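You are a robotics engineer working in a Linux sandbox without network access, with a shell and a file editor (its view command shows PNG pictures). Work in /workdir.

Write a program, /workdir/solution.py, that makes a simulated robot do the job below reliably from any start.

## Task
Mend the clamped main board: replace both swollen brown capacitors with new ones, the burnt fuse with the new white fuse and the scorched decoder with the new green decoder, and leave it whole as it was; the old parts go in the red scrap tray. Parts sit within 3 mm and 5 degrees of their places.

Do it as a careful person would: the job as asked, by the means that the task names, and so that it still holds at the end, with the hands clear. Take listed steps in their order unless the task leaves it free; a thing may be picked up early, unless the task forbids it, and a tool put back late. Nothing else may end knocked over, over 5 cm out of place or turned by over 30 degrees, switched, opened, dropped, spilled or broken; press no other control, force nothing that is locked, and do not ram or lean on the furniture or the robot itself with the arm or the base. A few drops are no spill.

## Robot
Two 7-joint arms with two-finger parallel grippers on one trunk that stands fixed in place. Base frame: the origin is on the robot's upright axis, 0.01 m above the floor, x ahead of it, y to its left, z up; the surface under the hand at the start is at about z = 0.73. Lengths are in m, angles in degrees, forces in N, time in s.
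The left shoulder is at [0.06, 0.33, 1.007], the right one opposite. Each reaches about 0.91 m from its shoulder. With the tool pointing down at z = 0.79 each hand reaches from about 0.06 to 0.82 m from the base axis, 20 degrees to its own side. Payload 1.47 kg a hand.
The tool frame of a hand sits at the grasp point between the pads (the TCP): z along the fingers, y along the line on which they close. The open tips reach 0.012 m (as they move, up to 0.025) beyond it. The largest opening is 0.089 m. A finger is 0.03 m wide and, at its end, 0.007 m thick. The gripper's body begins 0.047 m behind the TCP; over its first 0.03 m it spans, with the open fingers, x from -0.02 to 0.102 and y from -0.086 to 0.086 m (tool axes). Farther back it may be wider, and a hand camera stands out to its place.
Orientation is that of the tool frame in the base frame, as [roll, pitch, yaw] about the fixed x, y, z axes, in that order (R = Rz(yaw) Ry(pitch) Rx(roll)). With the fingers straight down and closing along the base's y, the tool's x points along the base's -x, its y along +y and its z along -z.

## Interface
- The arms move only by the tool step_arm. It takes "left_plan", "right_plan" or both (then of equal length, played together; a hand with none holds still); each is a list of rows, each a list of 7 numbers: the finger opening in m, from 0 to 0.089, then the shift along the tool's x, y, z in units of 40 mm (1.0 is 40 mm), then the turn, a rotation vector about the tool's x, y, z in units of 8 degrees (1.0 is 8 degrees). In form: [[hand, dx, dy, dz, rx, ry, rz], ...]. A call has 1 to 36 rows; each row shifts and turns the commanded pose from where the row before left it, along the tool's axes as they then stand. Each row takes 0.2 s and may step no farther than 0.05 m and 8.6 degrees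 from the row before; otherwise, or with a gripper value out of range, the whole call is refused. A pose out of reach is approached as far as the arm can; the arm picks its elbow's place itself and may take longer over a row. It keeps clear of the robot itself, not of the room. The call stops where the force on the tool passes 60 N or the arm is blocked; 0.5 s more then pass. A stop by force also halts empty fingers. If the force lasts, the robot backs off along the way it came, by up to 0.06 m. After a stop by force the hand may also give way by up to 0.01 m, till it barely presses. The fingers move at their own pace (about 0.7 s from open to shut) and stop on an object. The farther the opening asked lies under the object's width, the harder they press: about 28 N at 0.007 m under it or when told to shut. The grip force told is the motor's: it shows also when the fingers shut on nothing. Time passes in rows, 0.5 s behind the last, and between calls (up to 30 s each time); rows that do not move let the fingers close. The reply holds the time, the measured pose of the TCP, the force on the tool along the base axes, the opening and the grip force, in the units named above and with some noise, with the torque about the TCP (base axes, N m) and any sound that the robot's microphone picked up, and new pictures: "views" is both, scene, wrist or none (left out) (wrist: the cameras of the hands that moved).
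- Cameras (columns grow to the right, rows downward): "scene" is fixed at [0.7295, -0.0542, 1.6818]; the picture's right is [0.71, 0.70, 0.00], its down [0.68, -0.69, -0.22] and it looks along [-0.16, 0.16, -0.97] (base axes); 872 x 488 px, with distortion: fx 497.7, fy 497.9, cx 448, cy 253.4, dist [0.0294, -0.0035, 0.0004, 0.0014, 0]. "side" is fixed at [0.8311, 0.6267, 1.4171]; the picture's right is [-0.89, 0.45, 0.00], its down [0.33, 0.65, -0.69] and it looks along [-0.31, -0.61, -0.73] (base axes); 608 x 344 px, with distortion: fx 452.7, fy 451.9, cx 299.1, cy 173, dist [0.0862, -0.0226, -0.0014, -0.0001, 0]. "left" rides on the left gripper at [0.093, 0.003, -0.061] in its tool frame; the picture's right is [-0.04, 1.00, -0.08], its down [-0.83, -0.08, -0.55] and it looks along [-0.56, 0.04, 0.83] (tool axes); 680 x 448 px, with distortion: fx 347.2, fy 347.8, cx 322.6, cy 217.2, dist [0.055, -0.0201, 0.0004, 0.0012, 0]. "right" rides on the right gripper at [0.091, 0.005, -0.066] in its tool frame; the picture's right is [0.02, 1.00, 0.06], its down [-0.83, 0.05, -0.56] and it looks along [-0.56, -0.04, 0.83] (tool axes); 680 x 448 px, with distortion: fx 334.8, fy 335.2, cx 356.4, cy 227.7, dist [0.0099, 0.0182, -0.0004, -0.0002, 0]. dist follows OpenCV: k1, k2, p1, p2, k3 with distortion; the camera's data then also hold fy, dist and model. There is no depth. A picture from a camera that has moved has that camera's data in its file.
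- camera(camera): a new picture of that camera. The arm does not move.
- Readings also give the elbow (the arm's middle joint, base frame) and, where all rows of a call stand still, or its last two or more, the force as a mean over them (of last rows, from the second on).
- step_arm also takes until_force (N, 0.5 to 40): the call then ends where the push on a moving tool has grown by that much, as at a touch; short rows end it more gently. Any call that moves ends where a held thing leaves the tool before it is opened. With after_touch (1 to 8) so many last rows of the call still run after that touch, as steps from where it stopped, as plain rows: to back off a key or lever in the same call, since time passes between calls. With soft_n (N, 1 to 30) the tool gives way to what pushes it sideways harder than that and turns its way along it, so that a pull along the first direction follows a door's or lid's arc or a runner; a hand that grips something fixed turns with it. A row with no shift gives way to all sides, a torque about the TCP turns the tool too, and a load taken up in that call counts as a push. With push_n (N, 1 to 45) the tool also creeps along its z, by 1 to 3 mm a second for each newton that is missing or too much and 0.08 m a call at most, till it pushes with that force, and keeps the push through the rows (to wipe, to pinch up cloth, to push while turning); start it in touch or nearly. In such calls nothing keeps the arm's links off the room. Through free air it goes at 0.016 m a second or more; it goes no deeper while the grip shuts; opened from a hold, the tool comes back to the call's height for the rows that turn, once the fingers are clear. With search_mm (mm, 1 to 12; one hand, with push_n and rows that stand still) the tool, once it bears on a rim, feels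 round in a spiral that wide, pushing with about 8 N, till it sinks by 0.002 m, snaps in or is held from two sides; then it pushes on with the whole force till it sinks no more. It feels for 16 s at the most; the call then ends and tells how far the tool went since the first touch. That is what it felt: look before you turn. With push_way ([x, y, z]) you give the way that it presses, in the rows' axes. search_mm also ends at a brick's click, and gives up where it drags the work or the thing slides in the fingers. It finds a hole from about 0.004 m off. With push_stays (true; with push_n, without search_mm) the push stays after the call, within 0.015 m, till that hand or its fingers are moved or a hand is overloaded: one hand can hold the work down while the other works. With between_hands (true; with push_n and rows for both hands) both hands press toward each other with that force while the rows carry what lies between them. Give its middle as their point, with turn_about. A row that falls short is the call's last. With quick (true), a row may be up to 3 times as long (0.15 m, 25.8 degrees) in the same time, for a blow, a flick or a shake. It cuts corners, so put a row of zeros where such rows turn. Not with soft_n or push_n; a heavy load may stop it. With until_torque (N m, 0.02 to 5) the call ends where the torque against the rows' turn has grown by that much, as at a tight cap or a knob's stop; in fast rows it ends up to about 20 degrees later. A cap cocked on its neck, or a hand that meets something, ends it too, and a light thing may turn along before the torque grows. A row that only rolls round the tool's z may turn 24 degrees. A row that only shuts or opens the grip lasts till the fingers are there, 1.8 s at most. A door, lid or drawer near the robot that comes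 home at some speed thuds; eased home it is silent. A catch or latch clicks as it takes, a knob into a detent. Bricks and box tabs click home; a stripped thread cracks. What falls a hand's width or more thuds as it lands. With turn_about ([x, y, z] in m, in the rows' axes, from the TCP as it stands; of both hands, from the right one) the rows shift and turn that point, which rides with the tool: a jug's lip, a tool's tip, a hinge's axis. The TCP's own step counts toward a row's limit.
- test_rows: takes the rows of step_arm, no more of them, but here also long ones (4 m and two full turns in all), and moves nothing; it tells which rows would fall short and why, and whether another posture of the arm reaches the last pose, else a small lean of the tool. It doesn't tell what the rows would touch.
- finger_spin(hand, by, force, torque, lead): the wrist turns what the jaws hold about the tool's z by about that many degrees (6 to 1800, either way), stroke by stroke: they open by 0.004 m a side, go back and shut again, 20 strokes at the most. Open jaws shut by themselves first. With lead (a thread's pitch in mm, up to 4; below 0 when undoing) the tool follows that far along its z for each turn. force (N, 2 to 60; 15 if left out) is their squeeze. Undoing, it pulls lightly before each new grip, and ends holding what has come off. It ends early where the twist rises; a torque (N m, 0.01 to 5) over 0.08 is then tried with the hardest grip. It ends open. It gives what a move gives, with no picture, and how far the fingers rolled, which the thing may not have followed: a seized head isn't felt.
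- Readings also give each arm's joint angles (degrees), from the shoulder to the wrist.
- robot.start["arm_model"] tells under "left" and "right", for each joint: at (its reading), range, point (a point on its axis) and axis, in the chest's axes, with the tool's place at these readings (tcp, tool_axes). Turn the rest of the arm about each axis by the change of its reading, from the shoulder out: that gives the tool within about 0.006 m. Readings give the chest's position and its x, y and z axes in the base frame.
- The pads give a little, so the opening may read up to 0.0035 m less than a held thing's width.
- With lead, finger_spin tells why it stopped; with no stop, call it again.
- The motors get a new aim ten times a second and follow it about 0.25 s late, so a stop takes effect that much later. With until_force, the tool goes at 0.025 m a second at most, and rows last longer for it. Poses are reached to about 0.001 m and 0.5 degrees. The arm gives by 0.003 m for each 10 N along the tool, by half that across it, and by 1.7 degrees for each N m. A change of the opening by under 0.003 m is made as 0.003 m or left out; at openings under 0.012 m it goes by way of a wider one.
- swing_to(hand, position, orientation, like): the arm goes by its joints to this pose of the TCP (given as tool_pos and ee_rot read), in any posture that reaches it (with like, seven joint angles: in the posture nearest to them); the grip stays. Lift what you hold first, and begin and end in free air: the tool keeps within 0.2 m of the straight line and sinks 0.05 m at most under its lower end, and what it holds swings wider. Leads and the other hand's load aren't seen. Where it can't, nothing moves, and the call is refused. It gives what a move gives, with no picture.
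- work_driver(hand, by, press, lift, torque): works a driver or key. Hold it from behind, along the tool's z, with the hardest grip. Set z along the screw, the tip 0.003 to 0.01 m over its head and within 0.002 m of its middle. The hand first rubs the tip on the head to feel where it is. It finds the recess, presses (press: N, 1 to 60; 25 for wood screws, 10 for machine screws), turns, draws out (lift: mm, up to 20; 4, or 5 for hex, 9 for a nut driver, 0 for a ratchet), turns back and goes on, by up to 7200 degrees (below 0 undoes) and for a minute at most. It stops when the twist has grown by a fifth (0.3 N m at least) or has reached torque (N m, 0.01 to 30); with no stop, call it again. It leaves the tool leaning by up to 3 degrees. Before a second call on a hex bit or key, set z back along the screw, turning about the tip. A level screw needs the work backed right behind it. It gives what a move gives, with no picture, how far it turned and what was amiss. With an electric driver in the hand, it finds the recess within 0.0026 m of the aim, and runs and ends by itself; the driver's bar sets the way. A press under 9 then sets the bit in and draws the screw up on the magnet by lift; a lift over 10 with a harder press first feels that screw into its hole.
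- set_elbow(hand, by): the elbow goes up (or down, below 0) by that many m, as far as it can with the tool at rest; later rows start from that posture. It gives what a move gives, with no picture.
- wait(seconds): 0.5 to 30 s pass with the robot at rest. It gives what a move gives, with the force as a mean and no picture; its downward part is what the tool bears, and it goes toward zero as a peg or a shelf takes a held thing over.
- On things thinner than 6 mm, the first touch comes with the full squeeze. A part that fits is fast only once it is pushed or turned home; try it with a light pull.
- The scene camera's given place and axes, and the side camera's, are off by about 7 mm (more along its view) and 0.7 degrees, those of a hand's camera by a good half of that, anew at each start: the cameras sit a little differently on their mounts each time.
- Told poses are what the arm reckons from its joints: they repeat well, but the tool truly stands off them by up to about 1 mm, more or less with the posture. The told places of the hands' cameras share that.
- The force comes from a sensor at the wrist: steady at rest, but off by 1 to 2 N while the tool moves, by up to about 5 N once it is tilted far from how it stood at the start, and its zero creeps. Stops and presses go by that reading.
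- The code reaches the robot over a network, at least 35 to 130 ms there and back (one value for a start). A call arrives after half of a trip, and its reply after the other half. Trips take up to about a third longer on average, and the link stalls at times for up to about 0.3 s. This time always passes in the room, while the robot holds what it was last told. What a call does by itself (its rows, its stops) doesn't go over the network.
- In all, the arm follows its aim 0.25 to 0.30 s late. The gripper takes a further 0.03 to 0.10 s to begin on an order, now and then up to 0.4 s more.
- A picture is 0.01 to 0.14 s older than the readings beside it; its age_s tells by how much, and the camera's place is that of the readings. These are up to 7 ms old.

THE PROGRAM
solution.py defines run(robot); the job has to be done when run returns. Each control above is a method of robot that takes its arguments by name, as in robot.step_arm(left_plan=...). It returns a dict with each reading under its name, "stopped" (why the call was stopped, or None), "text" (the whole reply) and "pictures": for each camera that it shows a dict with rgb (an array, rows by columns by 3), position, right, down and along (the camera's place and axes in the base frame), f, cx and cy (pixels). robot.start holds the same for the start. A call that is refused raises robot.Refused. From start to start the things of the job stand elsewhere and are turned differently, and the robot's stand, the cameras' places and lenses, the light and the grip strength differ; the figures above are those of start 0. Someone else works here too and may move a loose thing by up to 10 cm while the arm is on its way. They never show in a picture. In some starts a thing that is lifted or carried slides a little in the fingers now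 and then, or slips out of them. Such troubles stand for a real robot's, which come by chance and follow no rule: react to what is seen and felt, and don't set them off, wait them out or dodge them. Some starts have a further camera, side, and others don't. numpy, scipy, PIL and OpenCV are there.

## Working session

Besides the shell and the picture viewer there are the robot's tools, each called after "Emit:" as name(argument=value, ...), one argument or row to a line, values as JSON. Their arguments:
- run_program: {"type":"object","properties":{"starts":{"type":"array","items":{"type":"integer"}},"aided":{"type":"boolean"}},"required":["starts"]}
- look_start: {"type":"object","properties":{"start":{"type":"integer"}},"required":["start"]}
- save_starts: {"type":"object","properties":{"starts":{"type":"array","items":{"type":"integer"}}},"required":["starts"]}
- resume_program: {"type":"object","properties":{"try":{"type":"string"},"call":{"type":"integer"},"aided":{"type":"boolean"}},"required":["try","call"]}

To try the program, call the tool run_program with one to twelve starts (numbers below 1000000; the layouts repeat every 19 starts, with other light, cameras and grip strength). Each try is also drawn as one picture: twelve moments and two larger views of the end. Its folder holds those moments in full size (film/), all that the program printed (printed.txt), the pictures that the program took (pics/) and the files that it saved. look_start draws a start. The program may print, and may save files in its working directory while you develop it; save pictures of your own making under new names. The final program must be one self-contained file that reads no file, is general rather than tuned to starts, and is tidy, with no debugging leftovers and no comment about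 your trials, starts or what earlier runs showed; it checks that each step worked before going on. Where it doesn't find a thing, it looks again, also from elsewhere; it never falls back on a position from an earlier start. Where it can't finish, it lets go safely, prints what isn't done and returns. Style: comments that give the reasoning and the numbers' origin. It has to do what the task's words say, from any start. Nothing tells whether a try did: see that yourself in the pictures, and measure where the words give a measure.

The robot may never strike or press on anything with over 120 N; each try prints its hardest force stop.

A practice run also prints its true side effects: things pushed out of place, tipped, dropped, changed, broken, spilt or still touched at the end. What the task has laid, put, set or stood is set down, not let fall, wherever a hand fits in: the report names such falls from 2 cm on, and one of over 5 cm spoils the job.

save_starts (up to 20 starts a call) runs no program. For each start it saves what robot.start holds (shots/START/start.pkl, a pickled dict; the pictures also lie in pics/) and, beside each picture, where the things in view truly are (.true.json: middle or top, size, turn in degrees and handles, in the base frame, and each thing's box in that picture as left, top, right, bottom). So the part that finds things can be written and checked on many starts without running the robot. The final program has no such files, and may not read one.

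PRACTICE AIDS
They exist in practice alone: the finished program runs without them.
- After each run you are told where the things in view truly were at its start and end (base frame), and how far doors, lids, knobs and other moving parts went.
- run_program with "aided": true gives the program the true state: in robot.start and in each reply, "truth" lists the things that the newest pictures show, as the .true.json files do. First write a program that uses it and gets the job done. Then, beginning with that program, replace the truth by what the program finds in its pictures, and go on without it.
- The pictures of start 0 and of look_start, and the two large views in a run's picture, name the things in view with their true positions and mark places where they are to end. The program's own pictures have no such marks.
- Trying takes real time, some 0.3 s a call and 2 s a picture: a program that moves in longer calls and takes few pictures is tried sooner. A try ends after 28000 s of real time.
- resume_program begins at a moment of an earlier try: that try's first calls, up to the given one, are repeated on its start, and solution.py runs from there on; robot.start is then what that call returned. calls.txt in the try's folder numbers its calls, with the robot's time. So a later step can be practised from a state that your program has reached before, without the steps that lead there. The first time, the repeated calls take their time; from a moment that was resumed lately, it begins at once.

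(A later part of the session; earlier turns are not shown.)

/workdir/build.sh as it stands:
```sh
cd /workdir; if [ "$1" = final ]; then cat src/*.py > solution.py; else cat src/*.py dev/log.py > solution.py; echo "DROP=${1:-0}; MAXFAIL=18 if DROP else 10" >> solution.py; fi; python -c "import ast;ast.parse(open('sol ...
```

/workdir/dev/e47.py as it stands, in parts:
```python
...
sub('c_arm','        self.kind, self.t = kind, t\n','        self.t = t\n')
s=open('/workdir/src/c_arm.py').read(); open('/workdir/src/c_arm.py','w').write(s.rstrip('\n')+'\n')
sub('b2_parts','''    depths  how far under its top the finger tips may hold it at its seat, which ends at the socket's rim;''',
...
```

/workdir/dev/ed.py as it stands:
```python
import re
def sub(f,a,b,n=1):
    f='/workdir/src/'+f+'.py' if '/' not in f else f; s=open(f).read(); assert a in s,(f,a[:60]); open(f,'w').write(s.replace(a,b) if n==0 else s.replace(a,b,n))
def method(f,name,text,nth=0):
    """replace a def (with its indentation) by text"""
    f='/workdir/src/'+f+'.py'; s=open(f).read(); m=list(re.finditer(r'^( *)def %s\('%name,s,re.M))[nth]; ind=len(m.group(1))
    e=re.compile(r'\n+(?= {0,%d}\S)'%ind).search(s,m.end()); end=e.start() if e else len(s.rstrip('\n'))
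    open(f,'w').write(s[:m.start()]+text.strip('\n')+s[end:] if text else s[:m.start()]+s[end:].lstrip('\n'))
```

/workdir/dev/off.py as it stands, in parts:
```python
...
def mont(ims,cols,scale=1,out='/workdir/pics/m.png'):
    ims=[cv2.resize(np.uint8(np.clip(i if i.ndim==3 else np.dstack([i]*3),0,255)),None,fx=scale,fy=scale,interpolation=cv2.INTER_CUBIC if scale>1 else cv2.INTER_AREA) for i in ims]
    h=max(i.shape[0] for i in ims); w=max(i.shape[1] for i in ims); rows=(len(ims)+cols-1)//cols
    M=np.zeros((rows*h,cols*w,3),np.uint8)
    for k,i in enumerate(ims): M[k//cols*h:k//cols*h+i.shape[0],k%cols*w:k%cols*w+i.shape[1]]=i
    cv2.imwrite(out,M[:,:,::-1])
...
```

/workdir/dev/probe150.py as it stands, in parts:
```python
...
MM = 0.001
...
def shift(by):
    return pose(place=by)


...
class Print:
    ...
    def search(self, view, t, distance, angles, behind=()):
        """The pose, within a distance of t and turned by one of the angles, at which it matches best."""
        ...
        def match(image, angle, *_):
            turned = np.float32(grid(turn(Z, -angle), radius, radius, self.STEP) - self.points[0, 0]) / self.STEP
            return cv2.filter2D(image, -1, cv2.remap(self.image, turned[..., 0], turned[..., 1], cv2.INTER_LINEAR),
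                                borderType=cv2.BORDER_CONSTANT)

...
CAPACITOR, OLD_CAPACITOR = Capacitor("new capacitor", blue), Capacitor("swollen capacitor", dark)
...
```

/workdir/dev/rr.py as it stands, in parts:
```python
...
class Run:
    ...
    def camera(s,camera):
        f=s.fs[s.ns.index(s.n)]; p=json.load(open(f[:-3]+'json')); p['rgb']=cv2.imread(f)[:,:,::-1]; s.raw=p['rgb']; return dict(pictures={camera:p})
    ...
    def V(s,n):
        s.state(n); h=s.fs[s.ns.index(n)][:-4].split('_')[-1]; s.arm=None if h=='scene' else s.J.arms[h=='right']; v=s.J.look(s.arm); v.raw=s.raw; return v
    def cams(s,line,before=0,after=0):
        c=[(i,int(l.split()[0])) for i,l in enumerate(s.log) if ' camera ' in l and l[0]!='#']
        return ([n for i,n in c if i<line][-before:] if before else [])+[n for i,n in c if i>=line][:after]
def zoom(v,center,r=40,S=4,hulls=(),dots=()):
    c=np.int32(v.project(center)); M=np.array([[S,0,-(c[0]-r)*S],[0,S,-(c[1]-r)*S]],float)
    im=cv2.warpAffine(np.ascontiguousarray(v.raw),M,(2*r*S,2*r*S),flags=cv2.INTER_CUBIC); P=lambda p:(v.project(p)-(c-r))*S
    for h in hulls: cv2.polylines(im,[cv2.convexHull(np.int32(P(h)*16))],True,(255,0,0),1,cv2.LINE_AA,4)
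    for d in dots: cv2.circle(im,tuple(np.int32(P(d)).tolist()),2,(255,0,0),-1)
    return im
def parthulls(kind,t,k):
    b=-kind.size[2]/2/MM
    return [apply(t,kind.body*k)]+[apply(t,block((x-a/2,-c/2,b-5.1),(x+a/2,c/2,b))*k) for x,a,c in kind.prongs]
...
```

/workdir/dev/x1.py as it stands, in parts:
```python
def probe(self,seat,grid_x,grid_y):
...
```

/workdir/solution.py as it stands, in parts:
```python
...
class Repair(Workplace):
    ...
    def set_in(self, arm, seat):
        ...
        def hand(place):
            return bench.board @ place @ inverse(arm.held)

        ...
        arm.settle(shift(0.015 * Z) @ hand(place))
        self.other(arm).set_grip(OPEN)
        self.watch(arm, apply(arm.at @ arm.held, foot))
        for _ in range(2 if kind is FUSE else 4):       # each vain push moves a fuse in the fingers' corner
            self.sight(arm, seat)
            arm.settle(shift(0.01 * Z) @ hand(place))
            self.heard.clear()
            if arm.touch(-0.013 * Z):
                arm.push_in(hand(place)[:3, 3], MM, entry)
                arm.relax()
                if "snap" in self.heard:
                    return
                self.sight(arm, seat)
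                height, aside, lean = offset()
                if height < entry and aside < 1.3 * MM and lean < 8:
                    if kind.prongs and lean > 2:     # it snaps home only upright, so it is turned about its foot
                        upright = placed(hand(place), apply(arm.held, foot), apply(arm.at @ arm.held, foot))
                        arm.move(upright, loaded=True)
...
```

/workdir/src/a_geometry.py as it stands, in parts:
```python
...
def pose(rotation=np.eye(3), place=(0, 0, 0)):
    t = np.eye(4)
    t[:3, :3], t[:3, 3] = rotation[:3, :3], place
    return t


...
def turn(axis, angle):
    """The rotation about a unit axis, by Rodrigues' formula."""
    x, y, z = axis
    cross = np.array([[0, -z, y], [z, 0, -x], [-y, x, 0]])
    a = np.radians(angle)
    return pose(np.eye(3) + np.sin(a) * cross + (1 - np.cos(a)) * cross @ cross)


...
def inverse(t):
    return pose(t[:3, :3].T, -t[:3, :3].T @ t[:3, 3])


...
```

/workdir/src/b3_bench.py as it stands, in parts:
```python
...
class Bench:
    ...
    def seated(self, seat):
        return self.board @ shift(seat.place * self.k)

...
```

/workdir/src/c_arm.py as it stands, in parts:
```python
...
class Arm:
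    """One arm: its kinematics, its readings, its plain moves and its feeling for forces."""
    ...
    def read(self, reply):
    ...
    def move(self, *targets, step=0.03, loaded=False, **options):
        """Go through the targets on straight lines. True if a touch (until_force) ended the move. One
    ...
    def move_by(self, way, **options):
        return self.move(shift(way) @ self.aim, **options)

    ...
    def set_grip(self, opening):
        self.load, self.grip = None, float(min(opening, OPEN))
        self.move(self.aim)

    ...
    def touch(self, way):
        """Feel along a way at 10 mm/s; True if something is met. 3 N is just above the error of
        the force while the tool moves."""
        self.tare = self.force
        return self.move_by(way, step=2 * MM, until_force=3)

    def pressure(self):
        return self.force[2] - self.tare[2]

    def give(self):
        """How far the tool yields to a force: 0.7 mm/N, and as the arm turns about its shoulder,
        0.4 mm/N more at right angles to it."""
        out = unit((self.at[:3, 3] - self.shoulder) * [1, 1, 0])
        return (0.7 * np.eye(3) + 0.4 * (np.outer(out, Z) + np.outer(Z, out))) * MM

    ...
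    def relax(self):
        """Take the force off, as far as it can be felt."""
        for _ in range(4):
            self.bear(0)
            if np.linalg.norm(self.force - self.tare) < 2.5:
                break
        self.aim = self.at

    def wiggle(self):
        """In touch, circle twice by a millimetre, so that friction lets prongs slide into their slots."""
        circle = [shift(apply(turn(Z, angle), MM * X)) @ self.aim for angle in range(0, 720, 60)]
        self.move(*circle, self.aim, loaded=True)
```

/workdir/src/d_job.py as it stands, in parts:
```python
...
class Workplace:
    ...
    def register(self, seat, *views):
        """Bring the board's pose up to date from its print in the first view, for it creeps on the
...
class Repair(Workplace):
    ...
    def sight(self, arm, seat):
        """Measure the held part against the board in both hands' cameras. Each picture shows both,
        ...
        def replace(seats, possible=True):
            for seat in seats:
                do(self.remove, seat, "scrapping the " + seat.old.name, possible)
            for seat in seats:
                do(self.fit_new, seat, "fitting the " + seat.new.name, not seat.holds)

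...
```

```bash
cd /workdir && awk '/>> set_in/{n++} n==1' runs/041_start156/log.txt | awk '/^# sight/{s++} {print} s==2{exit}' | sed -E 's/T\(//g; s/^([0-9]+) [0-9.]+ /\1 /' | tail -48 | cut -c1-120; cd dev; cat > t156.py <<'E'
from rr import *
r=Run('041_start156'); ims=[]
li=[i for i,l in enumerate(r.log) if l.startswith('# sight')]
for i in (li[0],li[1],li[9],li[17]):
    ns=r.cams(i,2); vs=[r.V(n) for n in ns]; seat=r.B.capacitors[0]; r.J.register(seat,*vs); s=r.B.seated(seat)
    for v in vs: ims.append(zoom(v,s[:3,3]-8*MM*Z,50,3,parthulls(CAPACITOR,shift(3.3*MM*Z)@s,r.B.k)[:(3 if i==li[0] else 1)]))
mont(ims,4)
E
python t156.py
```

```text
# settle [-0.0 0.1 0.2] [-0.0 -0.1 0.2]
212 st R 1  [349.6 -379.9 969.9] F [0.1 -0.1 0.0] w 88.4  
213 sw R 0  [501.4 -89.8 874.0] F [-0.5 -0.5 0.1] w 88.4 [46 11 1 140 72 -24 -11]  
214 st R 5  [536.6 -29.4 825.7] F [-0.8 -0.3 0.1] w 88.4  
215 camera left
216 camera right
#   fit register [-0.2 -0.3 -0.0 0.0 -0.0 -0.1] 0.73
#   fit register [-0.2 0.2 -0.2 0.0 0.0 -0.1] 1.00
# register [616.6 -27.0 773.8] [0.0 0.0 -92.0]) 1.2832
#   fit measure_held [-1.0 -0.1 -0.1 0.7 -0.4 0.0 -0.0 -0.0 -0.0] 1.00
# sight held [-1.1 -0.1 24.7] [-180.0 -1.0 60.0]) off [-0.9 -1.0 15.2] [0.0 1.0 -0.0])
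217 st L 12  [650.1 35.9 830.8] F [0.0 0.3 -0.2] w 21.2  
218 st L 12  [649.2 36.4 830.9] F [0.2 0.8 -0.3] w 21.2  
219 st L 12  [649.8 35.5 830.5] F [-0.2 0.8 -0.3] w 21.2  
220 st L 12  [648.7 36.3 829.7] F [-0.1 0.2 0.0] w 21.2  
# settle [-0.7 0.4 -0.5] [0.0 -0.0 0.2]
221 st L 7 until_=3 [649.3 36.0 827.2] F [-0.4 0.4 1.4] w 21.2 stopped in row 4 (left hand): TOUCH 
222 st L 1  [649.4 36.0 826.9] F [-1.1 0.9 3.4] w 21.2  
223 st L 1  [649.1 36.0 826.7] F [0.3 0.8 4.3] w 21.2  
224 st L 13  [649.1 35.9 826.6] F [0.9 1.2 4.3] w 21.2  
225 st L 1  [649.2 36.0 826.5] F [-0.4 1.1 5.8] w 21.2  
226 st L 1  [649.1 36.1 826.1] F [-0.3 0.7 8.0] w 21.2  
227 st L 1  [649.0 36.2 825.8] F [0.0 1.4 8.8] w 21.2  
228 st L 1  [649.1 36.2 825.7] F [-1.7 1.3 10.5] w 21.2  
229 st L 1  [648.9 36.3 825.5] F [-0.6 1.3 12.6] w 21.2  
230 st L 13  [649.2 36.2 825.1] F [0.2 0.7 11.1] w 21.2  
231 st L 1  [649.3 36.2 825.1] F [-1.3 1.6 14.2] w 21.2  
232 st L 1  [649.2 36.3 825.1] F [-0.2 0.6 14.4] w 21.2  
233 st L 1  [649.4 36.2 824.8] F [-0.9 1.0 16.7] w 21.2  
234 st L 1  [649.2 36.2 824.6] F [0.0 0.9 17.5] w 21.2  
235 st L 1  [649.4 36.1 823.1] F [0.4 0.7 18.1] w 21.2  
236 st L 13  [649.0 36.3 822.1] F [0.4 0.6 16.1] w 21.2  
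237 st L 1  [649.0 36.3 821.8] F [-0.7 1.0 18.7] w 21.2  
238 st L 1  [649.2 36.0 820.6] F [1.3 0.0 18.0] w 21.2  
239 st L 1  [649.1 36.1 820.2] F [0.7 -0.2 19.0] w 21.2  
240 st L 1  [648.8 36.2 818.1] F [0.5 0.0 19.9] w 21.2  
241 st L 1  [649.7 35.8 818.3] F [-4.7 2.7 8.4] w 21.2  
242 st L 1  [649.9 35.6 818.8] F [-3.1 1.6 4.8] w 21.2  
243 st L 1  [649.8 36.1 819.9] F [-1.2 -0.2 1.9] w 21.2  
244 camera left
245 camera right
#   fit register [-0.2 -0.1 0.1 0.1 0.1 0.0] 0.65
#   fit register [0.1 -0.1 0.3 -0.0 0.1 0.0] 1.00
# register [616.5 -27.3 773.8] [0.0 0.0 -92.0]) 1.2832
#   fit measure_held [-0.8 -0.2 0.2 -1.8 -2.1 0.1 -0.0 -0.0 -0.0] 0.46
#   fit measure_held [-0.4 -0.4 -3.0 -0.3 8.1 0.1 -0.0 -0.0 -0.0] 0.45
#   fit measure_held [0.2 -0.4 -2.5 -0.3 -1.3 0.3 -0.0 -0.0 -0.0] 1.00
# sight held [-1.4 -0.3 18.7] [179.0 -1.0 58.0]) off [-0.3 0.4 5.5] [-1.0 0.0 2.0])
```

View /workdir/pics/m.png

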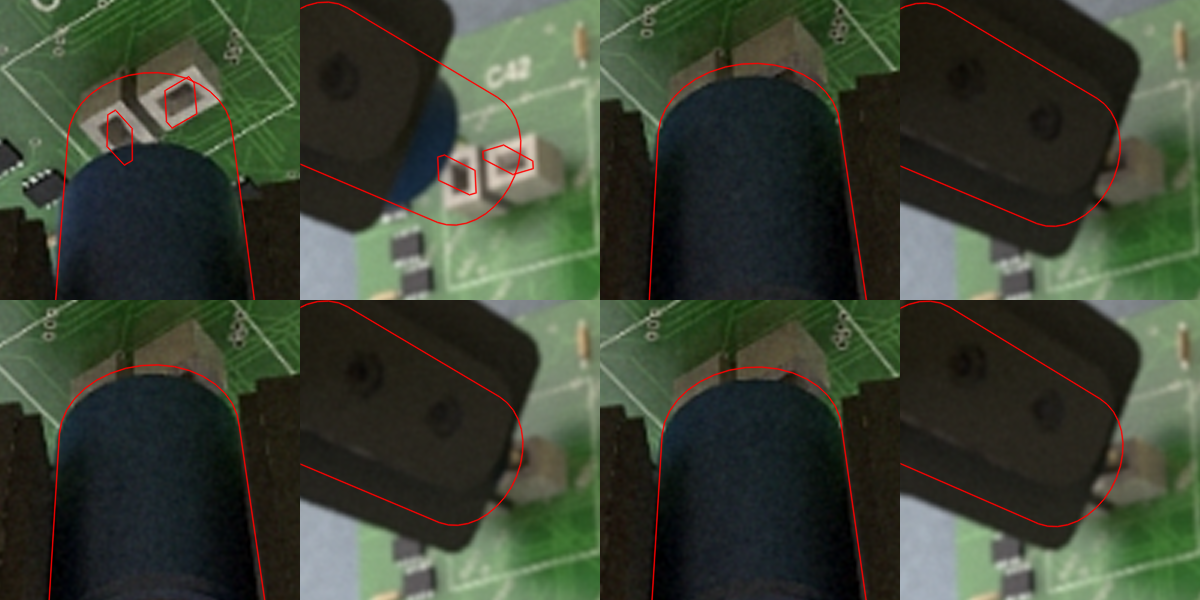

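```bash
cd /workdir && cat > dev/prof.py <<'E'
import glob,re,sys,numpy as np
rows=[]
for f in sorted(glob.glob('/workdir/runs/0[2-9]*/log.txt')):
    run=f.split('/')[-2]
    if int(run[:3])<int(sys.argv[1]): continue
    L=open(f).read().split('\n'); on=False; cur=None; z=None; group=[]
    for l in L:
        if l.startswith('# >> set_in'): on='capacitor' in l; cur=None; group=[]; pressing=False
        if not on: continue
        m=re.match(r'\d+ [\d.]+ st . .*?\[(.*?)\] F \[(.*?)\]',l)
        if m: p=np.array(m.group(1).split(),float); F=np.array(m.group(2).split(),float)
        if l.startswith('# settle') and not pressing: home=p[2]-float(re.search(r'\[(.*?)\]',l).group(1).split()[2])-10; F0=F[2]
        if l.startswith('# >> press_home'): pressing=True
        if m and 'TOUCH' in l and not pressing: cur=dict(run=run.replace('_start',':')[1:],pts=[],end='',n=len(group)); rows.append(cur); group.append(cur)
        if m and cur and 'sight' not in cur: cur['pts'].append((F[2]-F0,p[2]-home))
        s=re.search(r'^# sight.*off T\(\[(.*?)\]',l)
        if s and cur and 'sight' not in cur: cur['sight']=s.group(1)
        if 'snap' in l and l[0]!='#' and cur:
            n=re.search(r'push_n=(\d+)',l); cur['end']=('press snap '+(n.group(1) if n else '<27')) if pressing else 'snap'; on=False
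        if l.startswith('# FAILED'): on=False
out=[]
for r in rows:
    P=np.array(r['pts']); h=lambda f: next(('%4.1f'%z for F,z in P if F>=f),'   -')
    if r['n']<2: out.append((P[:,0].max(),'%-7s #%d %4.1f |%s| max %2.0f  %s %s'%(r['run'],r['n'],P[0,1],' '.join(h(f) for f in(4,8,12,16,20,24)),P[:,0].max(),r.get('sight',''),r['end'])))
print(len(out),'touch heights',np.percentile([r['pts'][0][1] for r in rows],[5,25,50,75,95]).round(1))
print(*[o for m,o in out if m>16][-44:],sep='\n')
E
python dev/prof.py 28
```

```text
69 touch heights [3.7 5.  6.2 6.9 7.1]
28:108  #0  6.2 | 5.9  5.0  4.6  3.1    -    -| max 19  0.4 1.2 2.8 press snap <27
28:109  #0  6.9 | 5.7  4.9  4.3  0.6    -    -| max 19  -0.6 0.8 6.0 
28:109  #1  6.9 | 6.0  5.0  4.6  4.3  2.7    -| max 20  -0.7 0.8 4.1 
28:110  #0  6.1 | 5.5  4.6  4.2  1.0    -    -| max 17  0.2 0.5 3.2 press snap <27
29:112  #0  6.9 | 6.3  5.3  5.1  4.8  4.2  3.8| max 26  0.6 1.1 3.1 
29:112  #0  5.9 | 5.5  4.5  4.1  3.6  3.4  3.1| max 27  -0.7 -1.1 2.9 
29:112  #1  6.0 | 5.5  5.5  4.6  4.2  3.8  3.7| max 26  -0.7 -1.2 5.2 
29:112  #0  7.1 | 6.4  5.5  4.9  4.6  4.4  4.0| max 27  -0.6 0.5 3.6 
29:112  #0  6.3 | 5.1  5.1  4.8  4.4  4.1  2.7| max 26  0.2 0.3 3.3 press snap 35
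29:114  #0  6.7 | 6.0  5.0  4.6  4.2  2.0    -| max 24  0.1 0.8 2.8 press snap <27
29:114  #0  6.9 | 6.0  5.0  4.8  4.4  4.0    -| max 24  0.8 1.1 3.5 
29:114  #0  8.3 | 7.4  6.4  5.9  5.6  4.4 -1.1| max 24  0.7 1.0 3.1 press snap 29
30:115  #0  5.5 | 5.2  4.5  3.9  2.8    -    -| max 18   snap
30:115  #0  5.5 | 5.2  4.8  4.3  3.2    -    -| max 19   snap
30:116  #0  6.9 | 6.2  5.2  4.8  4.6  4.3  3.1| max 25  0.1 0.1 2.8 press snap 31
30:116  #0  6.8 | 6.3  5.3  5.2  4.7  4.5  2.9| max 25  0.5 0.2 2.9 press snap 36
30:117  #0  7.0 | 6.6  5.5  5.0  4.9  4.7  3.4| max 25  -0.0 0.4 3.0 press snap 38
30:117  #0  7.2 | 6.7  6.0  5.6  5.0  4.8  4.7| max 26  -0.6 0.0 7.0 
30:117  #1  7.1 | 6.5  6.1  5.4  5.2  5.0  4.6| max 26  -0.5 0.1 3.5 press snap 38
30:122  #0  6.9 | 6.3  5.3  4.8  4.5  4.0  3.5| max 26  -0.5 0.8 3.3 
30:122  #0  6.3 | 5.9  5.2  4.7  4.4  4.1  3.7| max 26  0.4 0.6 2.8 press snap 37
32:126  #0  6.2 | 5.0  4.2  2.9 -0.3 -0.3    -| max 24   snap
32:127  #0  6.0 | 5.6  5.0  3.5  3.2  1.9    -| max 22   snap
32:127  #0  5.9 | 5.5  4.7  4.0  2.5    -    -| max 19   snap
32:128  #0  5.3 | 5.0  4.6  3.6  3.1    -    -| max 18   snap
32:129  #0  7.1 | 5.9  5.1  4.8  4.4  3.1  2.4| max 26  -0.0 0.8 2.4 press snap 30
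32:129  #0  6.9 | 6.5  5.7  5.2  4.9  4.6  4.3| max 25  -0.9 0.4 6.5 
32:129  #1  6.7 | 6.4  5.5  5.1  5.1  4.8  3.4| max 26  -0.6 0.0 3.7 press snap 37
34:137  #0  5.1 | 5.0  4.1  2.8  1.7    -    -| max 17   snap
39:145  #0  6.6 | 5.8  4.9  4.6  4.2  2.6  2.3| max 26  0.0 -0.1 2.4 press snap 30
39:145  #0  7.1 | 6.2  6.0  5.3  5.1  4.9  4.7| max 25  -0.4 0.1 6.4 
39:145  #1  7.2 | 6.6  5.8  5.3  5.1  4.8  4.5| max 26  -0.5 0.2 3.4 press snap 37
39:151  #0  6.9 | 6.2  5.2  4.9  4.7  4.5  4.3| max 26  0.2 0.3 3.2 press snap 37
39:151  #0  7.1 | 6.2  5.8  5.3  4.9  4.6  3.3| max 25  -0.6 -0.0 3.3 press snap 37
41:156  #0  7.0 | 6.5  5.9  5.3  4.6    -    -| max 20  -0.3 0.4 5.5 
41:156  #1  6.4 | 5.9  4.9  4.8  4.3  3.0    -| max 21  -1.0 -0.6 4.0 
41:156  #0  7.2 | 6.5  5.8  5.3  4.8    -    -| max 19  -0.0 0.6 5.4 
41:156  #1  6.5 | 5.6  4.6  4.3  4.0  2.7    -| max 20  0.2 1.1 3.0 
41:156  #0  6.8 | 6.4  5.5  5.0  3.8    -    -| max 19  0.1 0.7 5.9 
41:156  #1  6.6 | 5.7  5.0  4.5  4.2  2.1    -| max 21  -0.3 0.1 5.3 
```

```bash
cd /workdir && cat >> dev/prof.py <<'E'
print('FULL')
for r in rows:
    if r['run'] in('39:151','39:145','30:117','28:109','30:116'): print(r['run'],r['n'],' '.join('%.0f:%.1f'%p for p in r['pts'][-13:]),'|',r.get('sight'),r['end'])
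E
python dev/prof.py 28 | sed -n '/FULL/,$p'
cat > dev/probe.py <<'E'


class Probe(Arm):
    def __init__(self, robot, name):
        self.robot, self.name, self.heard, self.load = robot, name, set(), None
        self.shoulder = np.array([.06, .33 if name == 'left' else -.33, 1.007]); self.read(robot.start)
        self.aim, self.grip, self.tare = self.at, 0., self.force; self.out = []
    def order(self, control, **k):
        s = Arm.order(self, control, **k); self.out.append('%.0f:%.1f%s' % (self.pressure(), (self.at[2, 3] - self.home[2]) * 1000, '!' * bool(s))); return s
    def say(self, what): print(what, *self.out[-14:], self.heard or ''); self.out = []


def run(robot):
    a = Probe(robot, 'left'); a.home = np.array([.6494, .0359, .8202]); foot = a.home - np.array([0, 0, .0247 + .0146])
    a.touch(-.013 * Z)
    def load(force):
        for _ in range(16):
            if a.pressure() > force: break
            steer = 0.7 * (a.home - a.at[:3, 3]) + 0.25 * MM * (a.force - a.tare) - 1.1 * a.give() @ Z
            a.move_by([*steer[:2], -1.6 * MM], loaded=True)
    def rock(axis, angle, n=2):
        c = foot + a.aim[:3, 3] - a.at[:3, 3]
        a.move(*[shift(c) @ turn(axis, s * angle) @ shift(-c) @ a.aim for s in (.5, 1, 1, 1, 0, -1, -1, -1, -.5) * n], a.aim, loaded=True)
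    load(14); a.say('load')
    rock(Z, 4); load(14); a.say('twist')
    rock(X, 4); load(14); a.say('rock across pins')
    rock(Y, 4); load(14); a.say('rock about pin line')
    rock(X, 8); load(14); a.say('rock across pins 8')
    a.relax(); a.say('relax'); robot.camera(camera='left')
    a.set_grip(a.width + .014); robot.camera(camera='left'); a.move_by(.03 * Z, step=.012); robot.wait(seconds=5); robot.camera(camera='right'); robot.camera(camera='left')
E
cat src/a_geometry.py src/c_arm.py dev/probe.py > solution.py
```

```text
FULL
28:109 0 12:4.4 14:4.3 14:3.9 15:2.8 16:2.0 16:0.6 17:-0.1 18:-0.6 19:-1.3 9:-1.3 4:-0.8 3:-0.5 2:0.7 | -0.6 0.8 6.0 
28:109 1 14:4.5 17:4.3 17:4.1 17:3.8 20:3.8 20:3.5 20:2.7 20:0.9 20:-1.2 9:-1.1 4:-1.0 3:-1.0 0:-0.7 | -0.7 0.8 4.1 
28:109 2 14:4.6 16:4.4 17:4.3 19:4.0 17:2.9 18:2.7 19:2.6 20:1.1 19:-0.1 20:-2.1 10:-2.1 5:-2.1 2:-2.1 | -0.2 0.1 3.3 press snap 29
28:109 0 1:6.9 3:5.7 2:5.4 5:5.1 6:5.0 7:4.8 9:3.7 10:3.4 10:3.2 12:2.8 13:2.5 14:2.1 11:-1.2 | None snap
30:116 0 14:4.8 15:4.7 17:4.6 18:4.4 20:4.3 21:4.1 20:3.4 22:3.4 23:3.3 25:3.1 11:2.8 5:2.9 1:2.9 | 0.1 0.1 2.8 press snap 31
30:116 0 12:5.0 15:4.9 15:4.9 18:4.7 19:4.6 22:4.5 20:4.3 23:4.3 24:4.3 25:2.9 10:3.0 3:3.0 1:3.0 | 0.5 0.2 2.9 press snap 36
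30:117 0 16:5.0 17:4.9 19:4.8 20:4.7 20:4.5 22:4.5 24:4.5 24:3.4 25:3.4 12:3.3 5:3.3 2:3.3 -1:3.5 | -0.0 0.4 3.0 press snap 38
30:117 0 11:5.2 14:5.2 16:5.2 18:5.0 19:5.0 21:4.8 21:4.8 23:4.8 26:4.7 8:4.8 5:5.3 3:5.7 2:7.2 | -0.6 0.0 7.0 
30:117 1 13:5.3 14:5.3 16:5.2 18:5.2 21:5.0 21:4.9 22:4.8 23:4.8 24:4.6 26:3.6 9:3.6 4:3.6 -1:3.6 | -0.5 0.1 3.5 press snap 38
39:145 0 12:4.4 15:4.4 18:4.2 18:4.1 19:4.0 18:2.6 21:2.6 22:2.6 24:2.5 26:2.3 10:2.5 5:2.5 2:2.5 | 0.0 -0.1 2.4 press snap 30
39:145 0 14:5.2 14:5.2 17:5.1 18:5.0 20:4.9 22:4.8 22:4.8 23:4.8 25:4.7 8:4.6 5:5.1 3:5.8 2:6.4 | -0.4 0.1 6.4 
39:145 1 13:5.2 14:5.2 17:5.1 18:5.0 21:4.8 22:4.8 21:4.7 23:4.6 25:4.5 26:3.3 9:3.1 3:3.1 -0:3.4 | -0.5 0.2 3.4 press snap 37
39:151 0 12:4.9 12:4.8 14:4.8 15:4.7 17:4.7 19:4.6 20:4.5 19:4.4 22:4.4 25:4.3 26:3.2 8:2.9 2:2.9 | 0.2 0.3 3.2 press snap 37
39:151 0 15:5.0 17:4.9 20:4.7 20:4.6 20:4.6 22:4.6 23:4.5 24:3.3 25:3.3 10:3.5 4:3.5 3:3.6 1:3.6 | -0.6 -0.0 3.3 press snap 37
```

Emit:
resume_program(
  try="041_start156",
  call=220,
)

```text
start 156: the program ran to its end; ended at 365 s after 29 calls; force stops 0; side effects: the hand isn't clear of mb can1; picture: runs/042_start156/film.png
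truly, at the start (base frame, m): clamped main board middle [0.617, -0.026, 0.768], turned -92.0 degrees; new blue capacitor middle [0.74, -0.036, 0.753], turned 89.0 degrees; new blue capacitor middle [0.8, 0.192, 0.753], turned -15.0 degrees; new white fuse middle [0.547, 0.236, 0.753], turned -108.0 degrees; new green decoder middle [0.516, -0.032, 0.754], turned 20.0 degrees; tin shield cover middle [0.633, -0.074, 0.792], turned -92.0 degrees; swollen brown capacitor middle [0.593, 0.039, 0.793], turned -92.0 degrees; swollen brown capacitor middle [0.649, 0.036, 0.793], turned -92.0 degrees; burnt fuse middle [0.58, -0.023, 0.784], turned -92.0 degrees; red scrap tray top [0.645, -0.255, 0.754], turned -89.0 degrees; slate work mat middle [0.616, -0.017, 0.751], turned -89.0 degrees; red scrap tray middle [0.645, -0.255, 0.763], turned -89.0 degrees
truly, at the end (base frame, m): clamped main board middle [0.617, -0.027, 0.768], turned -92.0 degrees; new blue capacitor middle [0.65, 0.036, 0.797], turned -90.0 degrees; new blue capacitor middle [0.8, 0.192, 0.753], turned -15.0 degrees; new white fuse middle [0.547, 0.236, 0.753], turned -108.0 degrees; new green decoder middle [0.516, -0.032, 0.754], turned 20.0 degrees; tin shield cover middle [0.633, -0.074, 0.792], turned -92.0 degrees; swollen brown capacitor middle [0.637, -0.299, 0.764], turned 57.0 degrees; swollen brown capacitor middle [0.677, -0.263, 0.764], turned -115.0 degrees; burnt fuse middle [0.58, -0.023, 0.784], turned -92.0 degrees; red scrap tray top [0.645, -0.255, 0.754], turned -89.0 degrees; slate work mat middle [0.616, -0.017, 0.751], turned -89.0 degrees; red scrap tray middle [0.645, -0.255, 0.763], turned -89.0 degrees
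load 1:6.9! 3:6.6 4:6.4 5:6.3 8:5.8 9:5.4 10:5.3 13:5.1 14:4.9 15:5.1 
twist 14:4.1 15:4.1 
rock across pins 12:2.0 15:2.0 
rock about pin line 12:0.5 13:0.5 16:0.4 
rock across pins 8 13:-1.9 15:-1.9 
relax 7:-1.9 2:-1.9 1:-1.9
```

```bash
cd /workdir && cp dev/final_040.py solution.py
```

```text
(no output)
```

```bash
cd /workdir && python - <<'E'
s=open('dev/probe.py').read()
head=s[:s.index("    load(14); a.say('load')")]+'''    def say(what):
        r = robot.camera(camera='left'); T = r['truth']; T = T if isinstance(T, list) else T.get('things') or list(T.values())
        import re; txt = [str({k: v for k, v in t.items() if k != 'box'}) for t in T if 'blue cap' in str(t)] if isinstance(T[0], dict) else [str(T)]
        a.out = a.out[-4:]; a.say(what + ' ' + re.sub(r"[a-z_':{} ]+", ' ', ' '.join(txt))[:110] + ' |')
'''
open('dev/probe_head.py','w').write(head)
E
cat > dev/probe_tail.py <<'E'
    load(14); say('load')
    rock(Z, 4); load(14); say('twist')
    rock(Z, 4); load(14); say('twist')
    rock(Y, 4); load(14); say('about pin line')
    rock(X, 4, 1); load(14); say('across pins')
    rock(X, 4, 1); load(14); say('across pins')
    a.relax(); say('relax')
E
cat src/a_geometry.py src/c_arm.py dev/probe_head.py dev/probe_tail.py > solution.py
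```

```text
(no output)
```

Emit:
resume_program(
  try="041_start156",
  call=220,
  aided=true,
)

```text
start 156: the program ran to its end; ended at 359 s after 30 calls; force stops 0; side effects: mb can1 is still touched; picture: runs/043_start156/film.png
truly, at the start (base frame, m): clamped main board middle [0.617, -0.026, 0.768], turned -92.0 degrees; new blue capacitor middle [0.74, -0.036, 0.753], turned 89.0 degrees; new blue capacitor middle [0.8, 0.192, 0.753], turned -15.0 degrees; new white fuse middle [0.547, 0.236, 0.753], turned -108.0 degrees; new green decoder middle [0.516, -0.032, 0.754], turned 20.0 degrees; tin shield cover middle [0.633, -0.074, 0.792], turned -92.0 degrees; swollen brown capacitor middle [0.593, 0.039, 0.793], turned -92.0 degrees; swollen brown capacitor middle [0.649, 0.036, 0.793], turned -92.0 degrees; burnt fuse middle [0.58, -0.023, 0.784], turned -92.0 degrees; red scrap tray top [0.645, -0.255, 0.754], turned -89.0 degrees; slate work mat middle [0.616, -0.017, 0.751], turned -89.0 degrees; red scrap tray middle [0.645, -0.255, 0.763], turned -89.0 degrees
truly, at the end (base frame, m): clamped main board middle [0.617, -0.027, 0.768], turned -92.0 degrees; new blue capacitor middle [0.65, 0.036, 0.797], turned -89.0 degrees; new blue capacitor middle [0.8, 0.192, 0.753], turned -15.0 degrees; new white fuse middle [0.547, 0.236, 0.753], turned -108.0 degrees; new green decoder middle [0.516, -0.032, 0.754], turned 20.0 degrees; tin shield cover middle [0.633, -0.074, 0.792], turned -92.0 degrees; swollen brown capacitor middle [0.637, -0.299, 0.764], turned 57.0 degrees; swollen brown capacitor middle [0.677, -0.263, 0.764], turned -115.0 degrees; burnt fuse middle [0.58, -0.023, 0.784], turned -92.0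 degrees; red scrap tray top [0.645, -0.255, 0.754], turned -89.0 degrees; slate work mat middle [0.616, -0.017, 0.751], turned -89.0 degrees; red scrap tray middle [0.645, -0.255, 0.763], turned -89.0 degrees
load  , [0.649, 0.036, 0.798], [0.021, 0.021, 0.035], -92.0, 0, [0.78, 0.816] , [0.8, 0.192, 0.753], [0.021, 0.021, | 10:5.3 13:5.1 14:4.9 15:5.1 
twist  , [0.649, 0.036, 0.798], [0.021, 0.021, 0.035], -91.0, 0, [0.78, 0.816] , [0.8, 0.192, 0.753], [0.021, 0.021, | 14:4.1 15:4.1 
twist  , [0.649, 0.036, 0.798], [0.021, 0.021, 0.035], -90.0, 1, [0.78, 0.816] , [0.8, 0.192, 0.753], [0.021, 0.021, | 16:3.6 
about pin line  , [0.649, 0.036, 0.798], [0.021, 0.021, 0.035], -89.0, 1, [0.78, 0.816] , [0.8, 0.192, 0.753], [0.021, 0.021, | 13:2.4 15:2.4 
across pins  , [0.649, 0.036, 0.797], [0.021, 0.021, 0.035], -89.0, 2, [0.779, 0.815] , [0.8, 0.192, 0.753], [0.021, 0.021 | 13:1.0 15:1.0 
across pins  , [0.649, 0.036, 0.797], [0.021, 0.021, 0.035], -89.0, 3, [0.778, 0.815] , [0.8, 0.192, 0.753], [0.021, 0.021 | 14:0.1 16:0.1 
relax  , [0.65, 0.036, 0.797], [0.021, 0.021, 0.035], -89.0, 4, [0.778, 0.815] , [0.8, 0.192, 0.753], [0.021, 0.021, | 5:0.2 3:0.2 3:0.2 1:0.2
```

```bash
cd /workdir && cp dev/final_040.py solution.py
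```

```text
(no output)
```

```bash
cd /workdir/dev && cat > e50.py <<'E'
from ed import *
method('c_arm','push_in','''
    def push_in(self, home, sink, catches_above=1.0, prongs=None):
        """In touch, press down by 2 N more at a time, until there is a snap, plain moves can do no more or
        the tool has sunk so far under its home. It is steered to stay over that place, lest it push
        the part over, but yields to what guides the part. Only half of the arm's sideways give is
        allowed for, as the part may give instead. While it may be caught on a rim, it is wiggled. A part
        with prongs, whose tips have that pose, is also rocked: at 14 N, where weak pads start to slide,
        and at 20 N."""
        rocks = [] if prongs is None else [14, 20]
        for step in range(26):
            height = self.at[2, 3] - home[2]
            if "snap" in self.heard or self.pressure() > self.PLAIN_FORCE - 2 or height < -sink:
                break
            if rocks and self.pressure() > rocks[0] and height > catches_above:
                rocks.pop(0)
                self.rock(prongs)
                continue
            steer = 0.7 * (home - self.at[:3, 3]) + 0.25 * MM * (self.force - self.tare) - 1.1 * self.give() @ Z
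            self.move_by([*steer[:2], -1.6 * MM], loaded=True)
            if step % 5 == 1 and height > catches_above:
                self.wiggle()
''')
open('/workdir/src/c_arm.py','a').write('''
    def rock(self, pivot):
        """In touch, lean to and fro about the y axis of a pose, less each time. A tight socket takes up to
        28 N to let both prongs in at once; rocking puts the whole push on each of them in turn."""
        pivot = shift(self.aim[:3, 3] - self.at[:3, 3]) @ pivot
        angles = (3, 6, 6, 6, 0, -6, -6, -6, 0, 5, 5, 5, 0, -4, -4, -4, 0, 2, 2, 0)
        self.move(*[pivot @ turn(Y, angle) @ inverse(pivot) @ self.aim for angle in angles], loaded=True)
''')
sub('d_job','''                arm.push_in(hand(place)[:3, 3], MM, entry)
''','''                arm.push_in(hand(place)[:3, 3], MM, entry, arm.at @ arm.held @ shift(foot) if kind.prongs else None)
''')
E
python e50.py; tail -22 ../src/c_arm.py | head -16; cd ..; python - <<'E'
s=open('dev/probe_head.py').read()
s=s.replace("a = Probe(robot, 'left'); a.home = np.array([.6494, .0359, .8202]); foot = a.home - np.array([0, 0, .0247 + .0146])","a = Probe(robot, min(('left', 'right'), key=lambda h: robot.start[h+'_grip_width'])); a.home = a.at[:3, 3] - .0098 * Z; foot = a.home + .0247 * a.at[:3, 2] - .0146 * Z")
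s=s.replace("camera='left'","camera=a.name").replace("if 'blue cap' in str(t)]","if 'blue cap' in str(t) and t['middle'][2] > a.home[2] - .04]").replace("a.out[-4:]","a.out[-14:]")
open('dev/probe_head2.py','w').write(s)
E
cat > dev/probe_tail.py <<'E'
    a.push_in(a.home, MM, .0037, pose(turn(Z, -90), foot)); say('push')
    a.relax(); say('relax')
    a.set_grip(a.width + .014); say('open')
E
cat src/a_geometry.py src/c_arm.py dev/probe_head2.py dev/probe_tail.py > solution.py; awk '$1>=250 && $1<=275{printf "%s:%s%s ",$1,$2,($4=="step_arm"?"":$4)}' runs/040_start156/calls.txt; echo; awk '$1>=332 && $1<=342{printf "%s:%s%s ",$1,$2,($4=="step_arm"?"":$4)}' runs/037_start145/calls.txt; python -c "
import json,glob
print(list(json.load(open(glob.glob('shots/*/pics/*.true.json')[0])))[:1])" | cut -c1-250
```

```text
            if step % 5 == 1 and height > catches_above:
                self.wiggle()

    def relax(self):
        """Take the force off, as far as it can be felt."""
        for _ in range(4):
            self.bear(0)
            if np.linalg.norm(self.force - self.tare) < 2.5:
                break
        self.aim = self.at

    def wiggle(self):
        """In touch, circle twice by a millimetre, so that friction lets prongs slide into their slots."""
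        circle = [shift(apply(turn(Z, angle), MM * X)) @ self.aim for angle in range(0, 720, 60)]
        self.move(*circle, self.aim, loaded=True)

250:370.9 251:371.6 252:372.4 253:373.2 254:374.0 255:377.1 256:377.9 257:378.7 258:379.7 259:380.4 260:381.2 261:382.0 262:382.8 263:383.6 264:383.6camera 265:383.7camera 266:387.0 267:387.0camera 268:387.1camera 269:391.6 270:394.6 271:396.0 272:396.7 273:397.5 274:400.7 275:401.5 
332:488.9 333:489.0camera 334:489.1camera 335:492.9 336:495.9 337:498.8 338:501.8 339:503.2 340:504.0 341:504.8 342:508.0 ['time_s']
```

Emit:
resume_program(
  try="041_start156",
  call=220,
  aided=true,
)

```text
start 156: the program crashed; ended at 350 s after 21 calls; force stops 0; side effects: mb can1 is still touched; picture: runs/044_start156/film.png
truly, at the start (base frame, m): clamped main board middle [0.617, -0.026, 0.768], turned -92.0 degrees; new blue capacitor middle [0.74, -0.036, 0.753], turned 89.0 degrees; new blue capacitor middle [0.8, 0.192, 0.753], turned -15.0 degrees; new white fuse middle [0.547, 0.236, 0.753], turned -108.0 degrees; new green decoder middle [0.516, -0.032, 0.754], turned 20.0 degrees; tin shield cover middle [0.633, -0.074, 0.792], turned -92.0 degrees; swollen brown capacitor middle [0.593, 0.039, 0.793], turned -92.0 degrees; swollen brown capacitor middle [0.649, 0.036, 0.793], turned -92.0 degrees; burnt fuse middle [0.58, -0.023, 0.784], turned -92.0 degrees; red scrap tray top [0.645, -0.255, 0.754], turned -89.0 degrees; slate work mat middle [0.616, -0.017, 0.751], turned -89.0 degrees; red scrap tray middle [0.645, -0.255, 0.763], turned -89.0 degrees
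truly, at the end (base frame, m): clamped main board middle [0.617, -0.027, 0.768], turned -92.0 degrees; new blue capacitor middle [0.649, 0.037, 0.797], turned -90.0 degrees; new blue capacitor middle [0.8, 0.192, 0.753], turned -15.0 degrees; new white fuse middle [0.547, 0.236, 0.753], turned -108.0 degrees; new green decoder middle [0.516, -0.032, 0.754], turned 20.0 degrees; tin shield cover middle [0.633, -0.074, 0.792], turned -92.0 degrees; swollen brown capacitor middle [0.637, -0.299, 0.764], turned 57.0 degrees; swollen brown capacitor middle [0.677, -0.263, 0.764], turned -115.0 degrees; burnt fuse middle [0.58, -0.023, 0.784], turned -92.0 degrees; red scrap tray top [0.645, -0.255, 0.754], turned -89.0 degrees; slate work mat middle [0.616, -0.017, 0.751], turned -89.0 degrees; red scrap tray middle [0.645, -0.255, 0.763], turned -89.0 degrees
Traceback (most recent call last):
  File "solution.py", line 505, in run
    a.push_in(a.home, MM, .0037, pose(turn(Z, -90), foot)); say('push')
                                                            ~~~^^^^^^^^
  File "solution.py", line 503, in say
    import re; txt = [str({k: v for k, v in t.items() if k != 'box'}) for t in T if 'blue cap' in str(t) and t['middle'][2] > a.home[2] - .04] if isinstance(T[0], dict) else [str(T)]
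                                                                                                             ~^^^^^^^^^^
KeyError: 'middle'
```

```bash
cd /workdir && sh build.sh; sed -i 's/MAXFAIL=18 if DROP else 10/MAXFAIL=4/' solution.py
```

```text
(no output)
```

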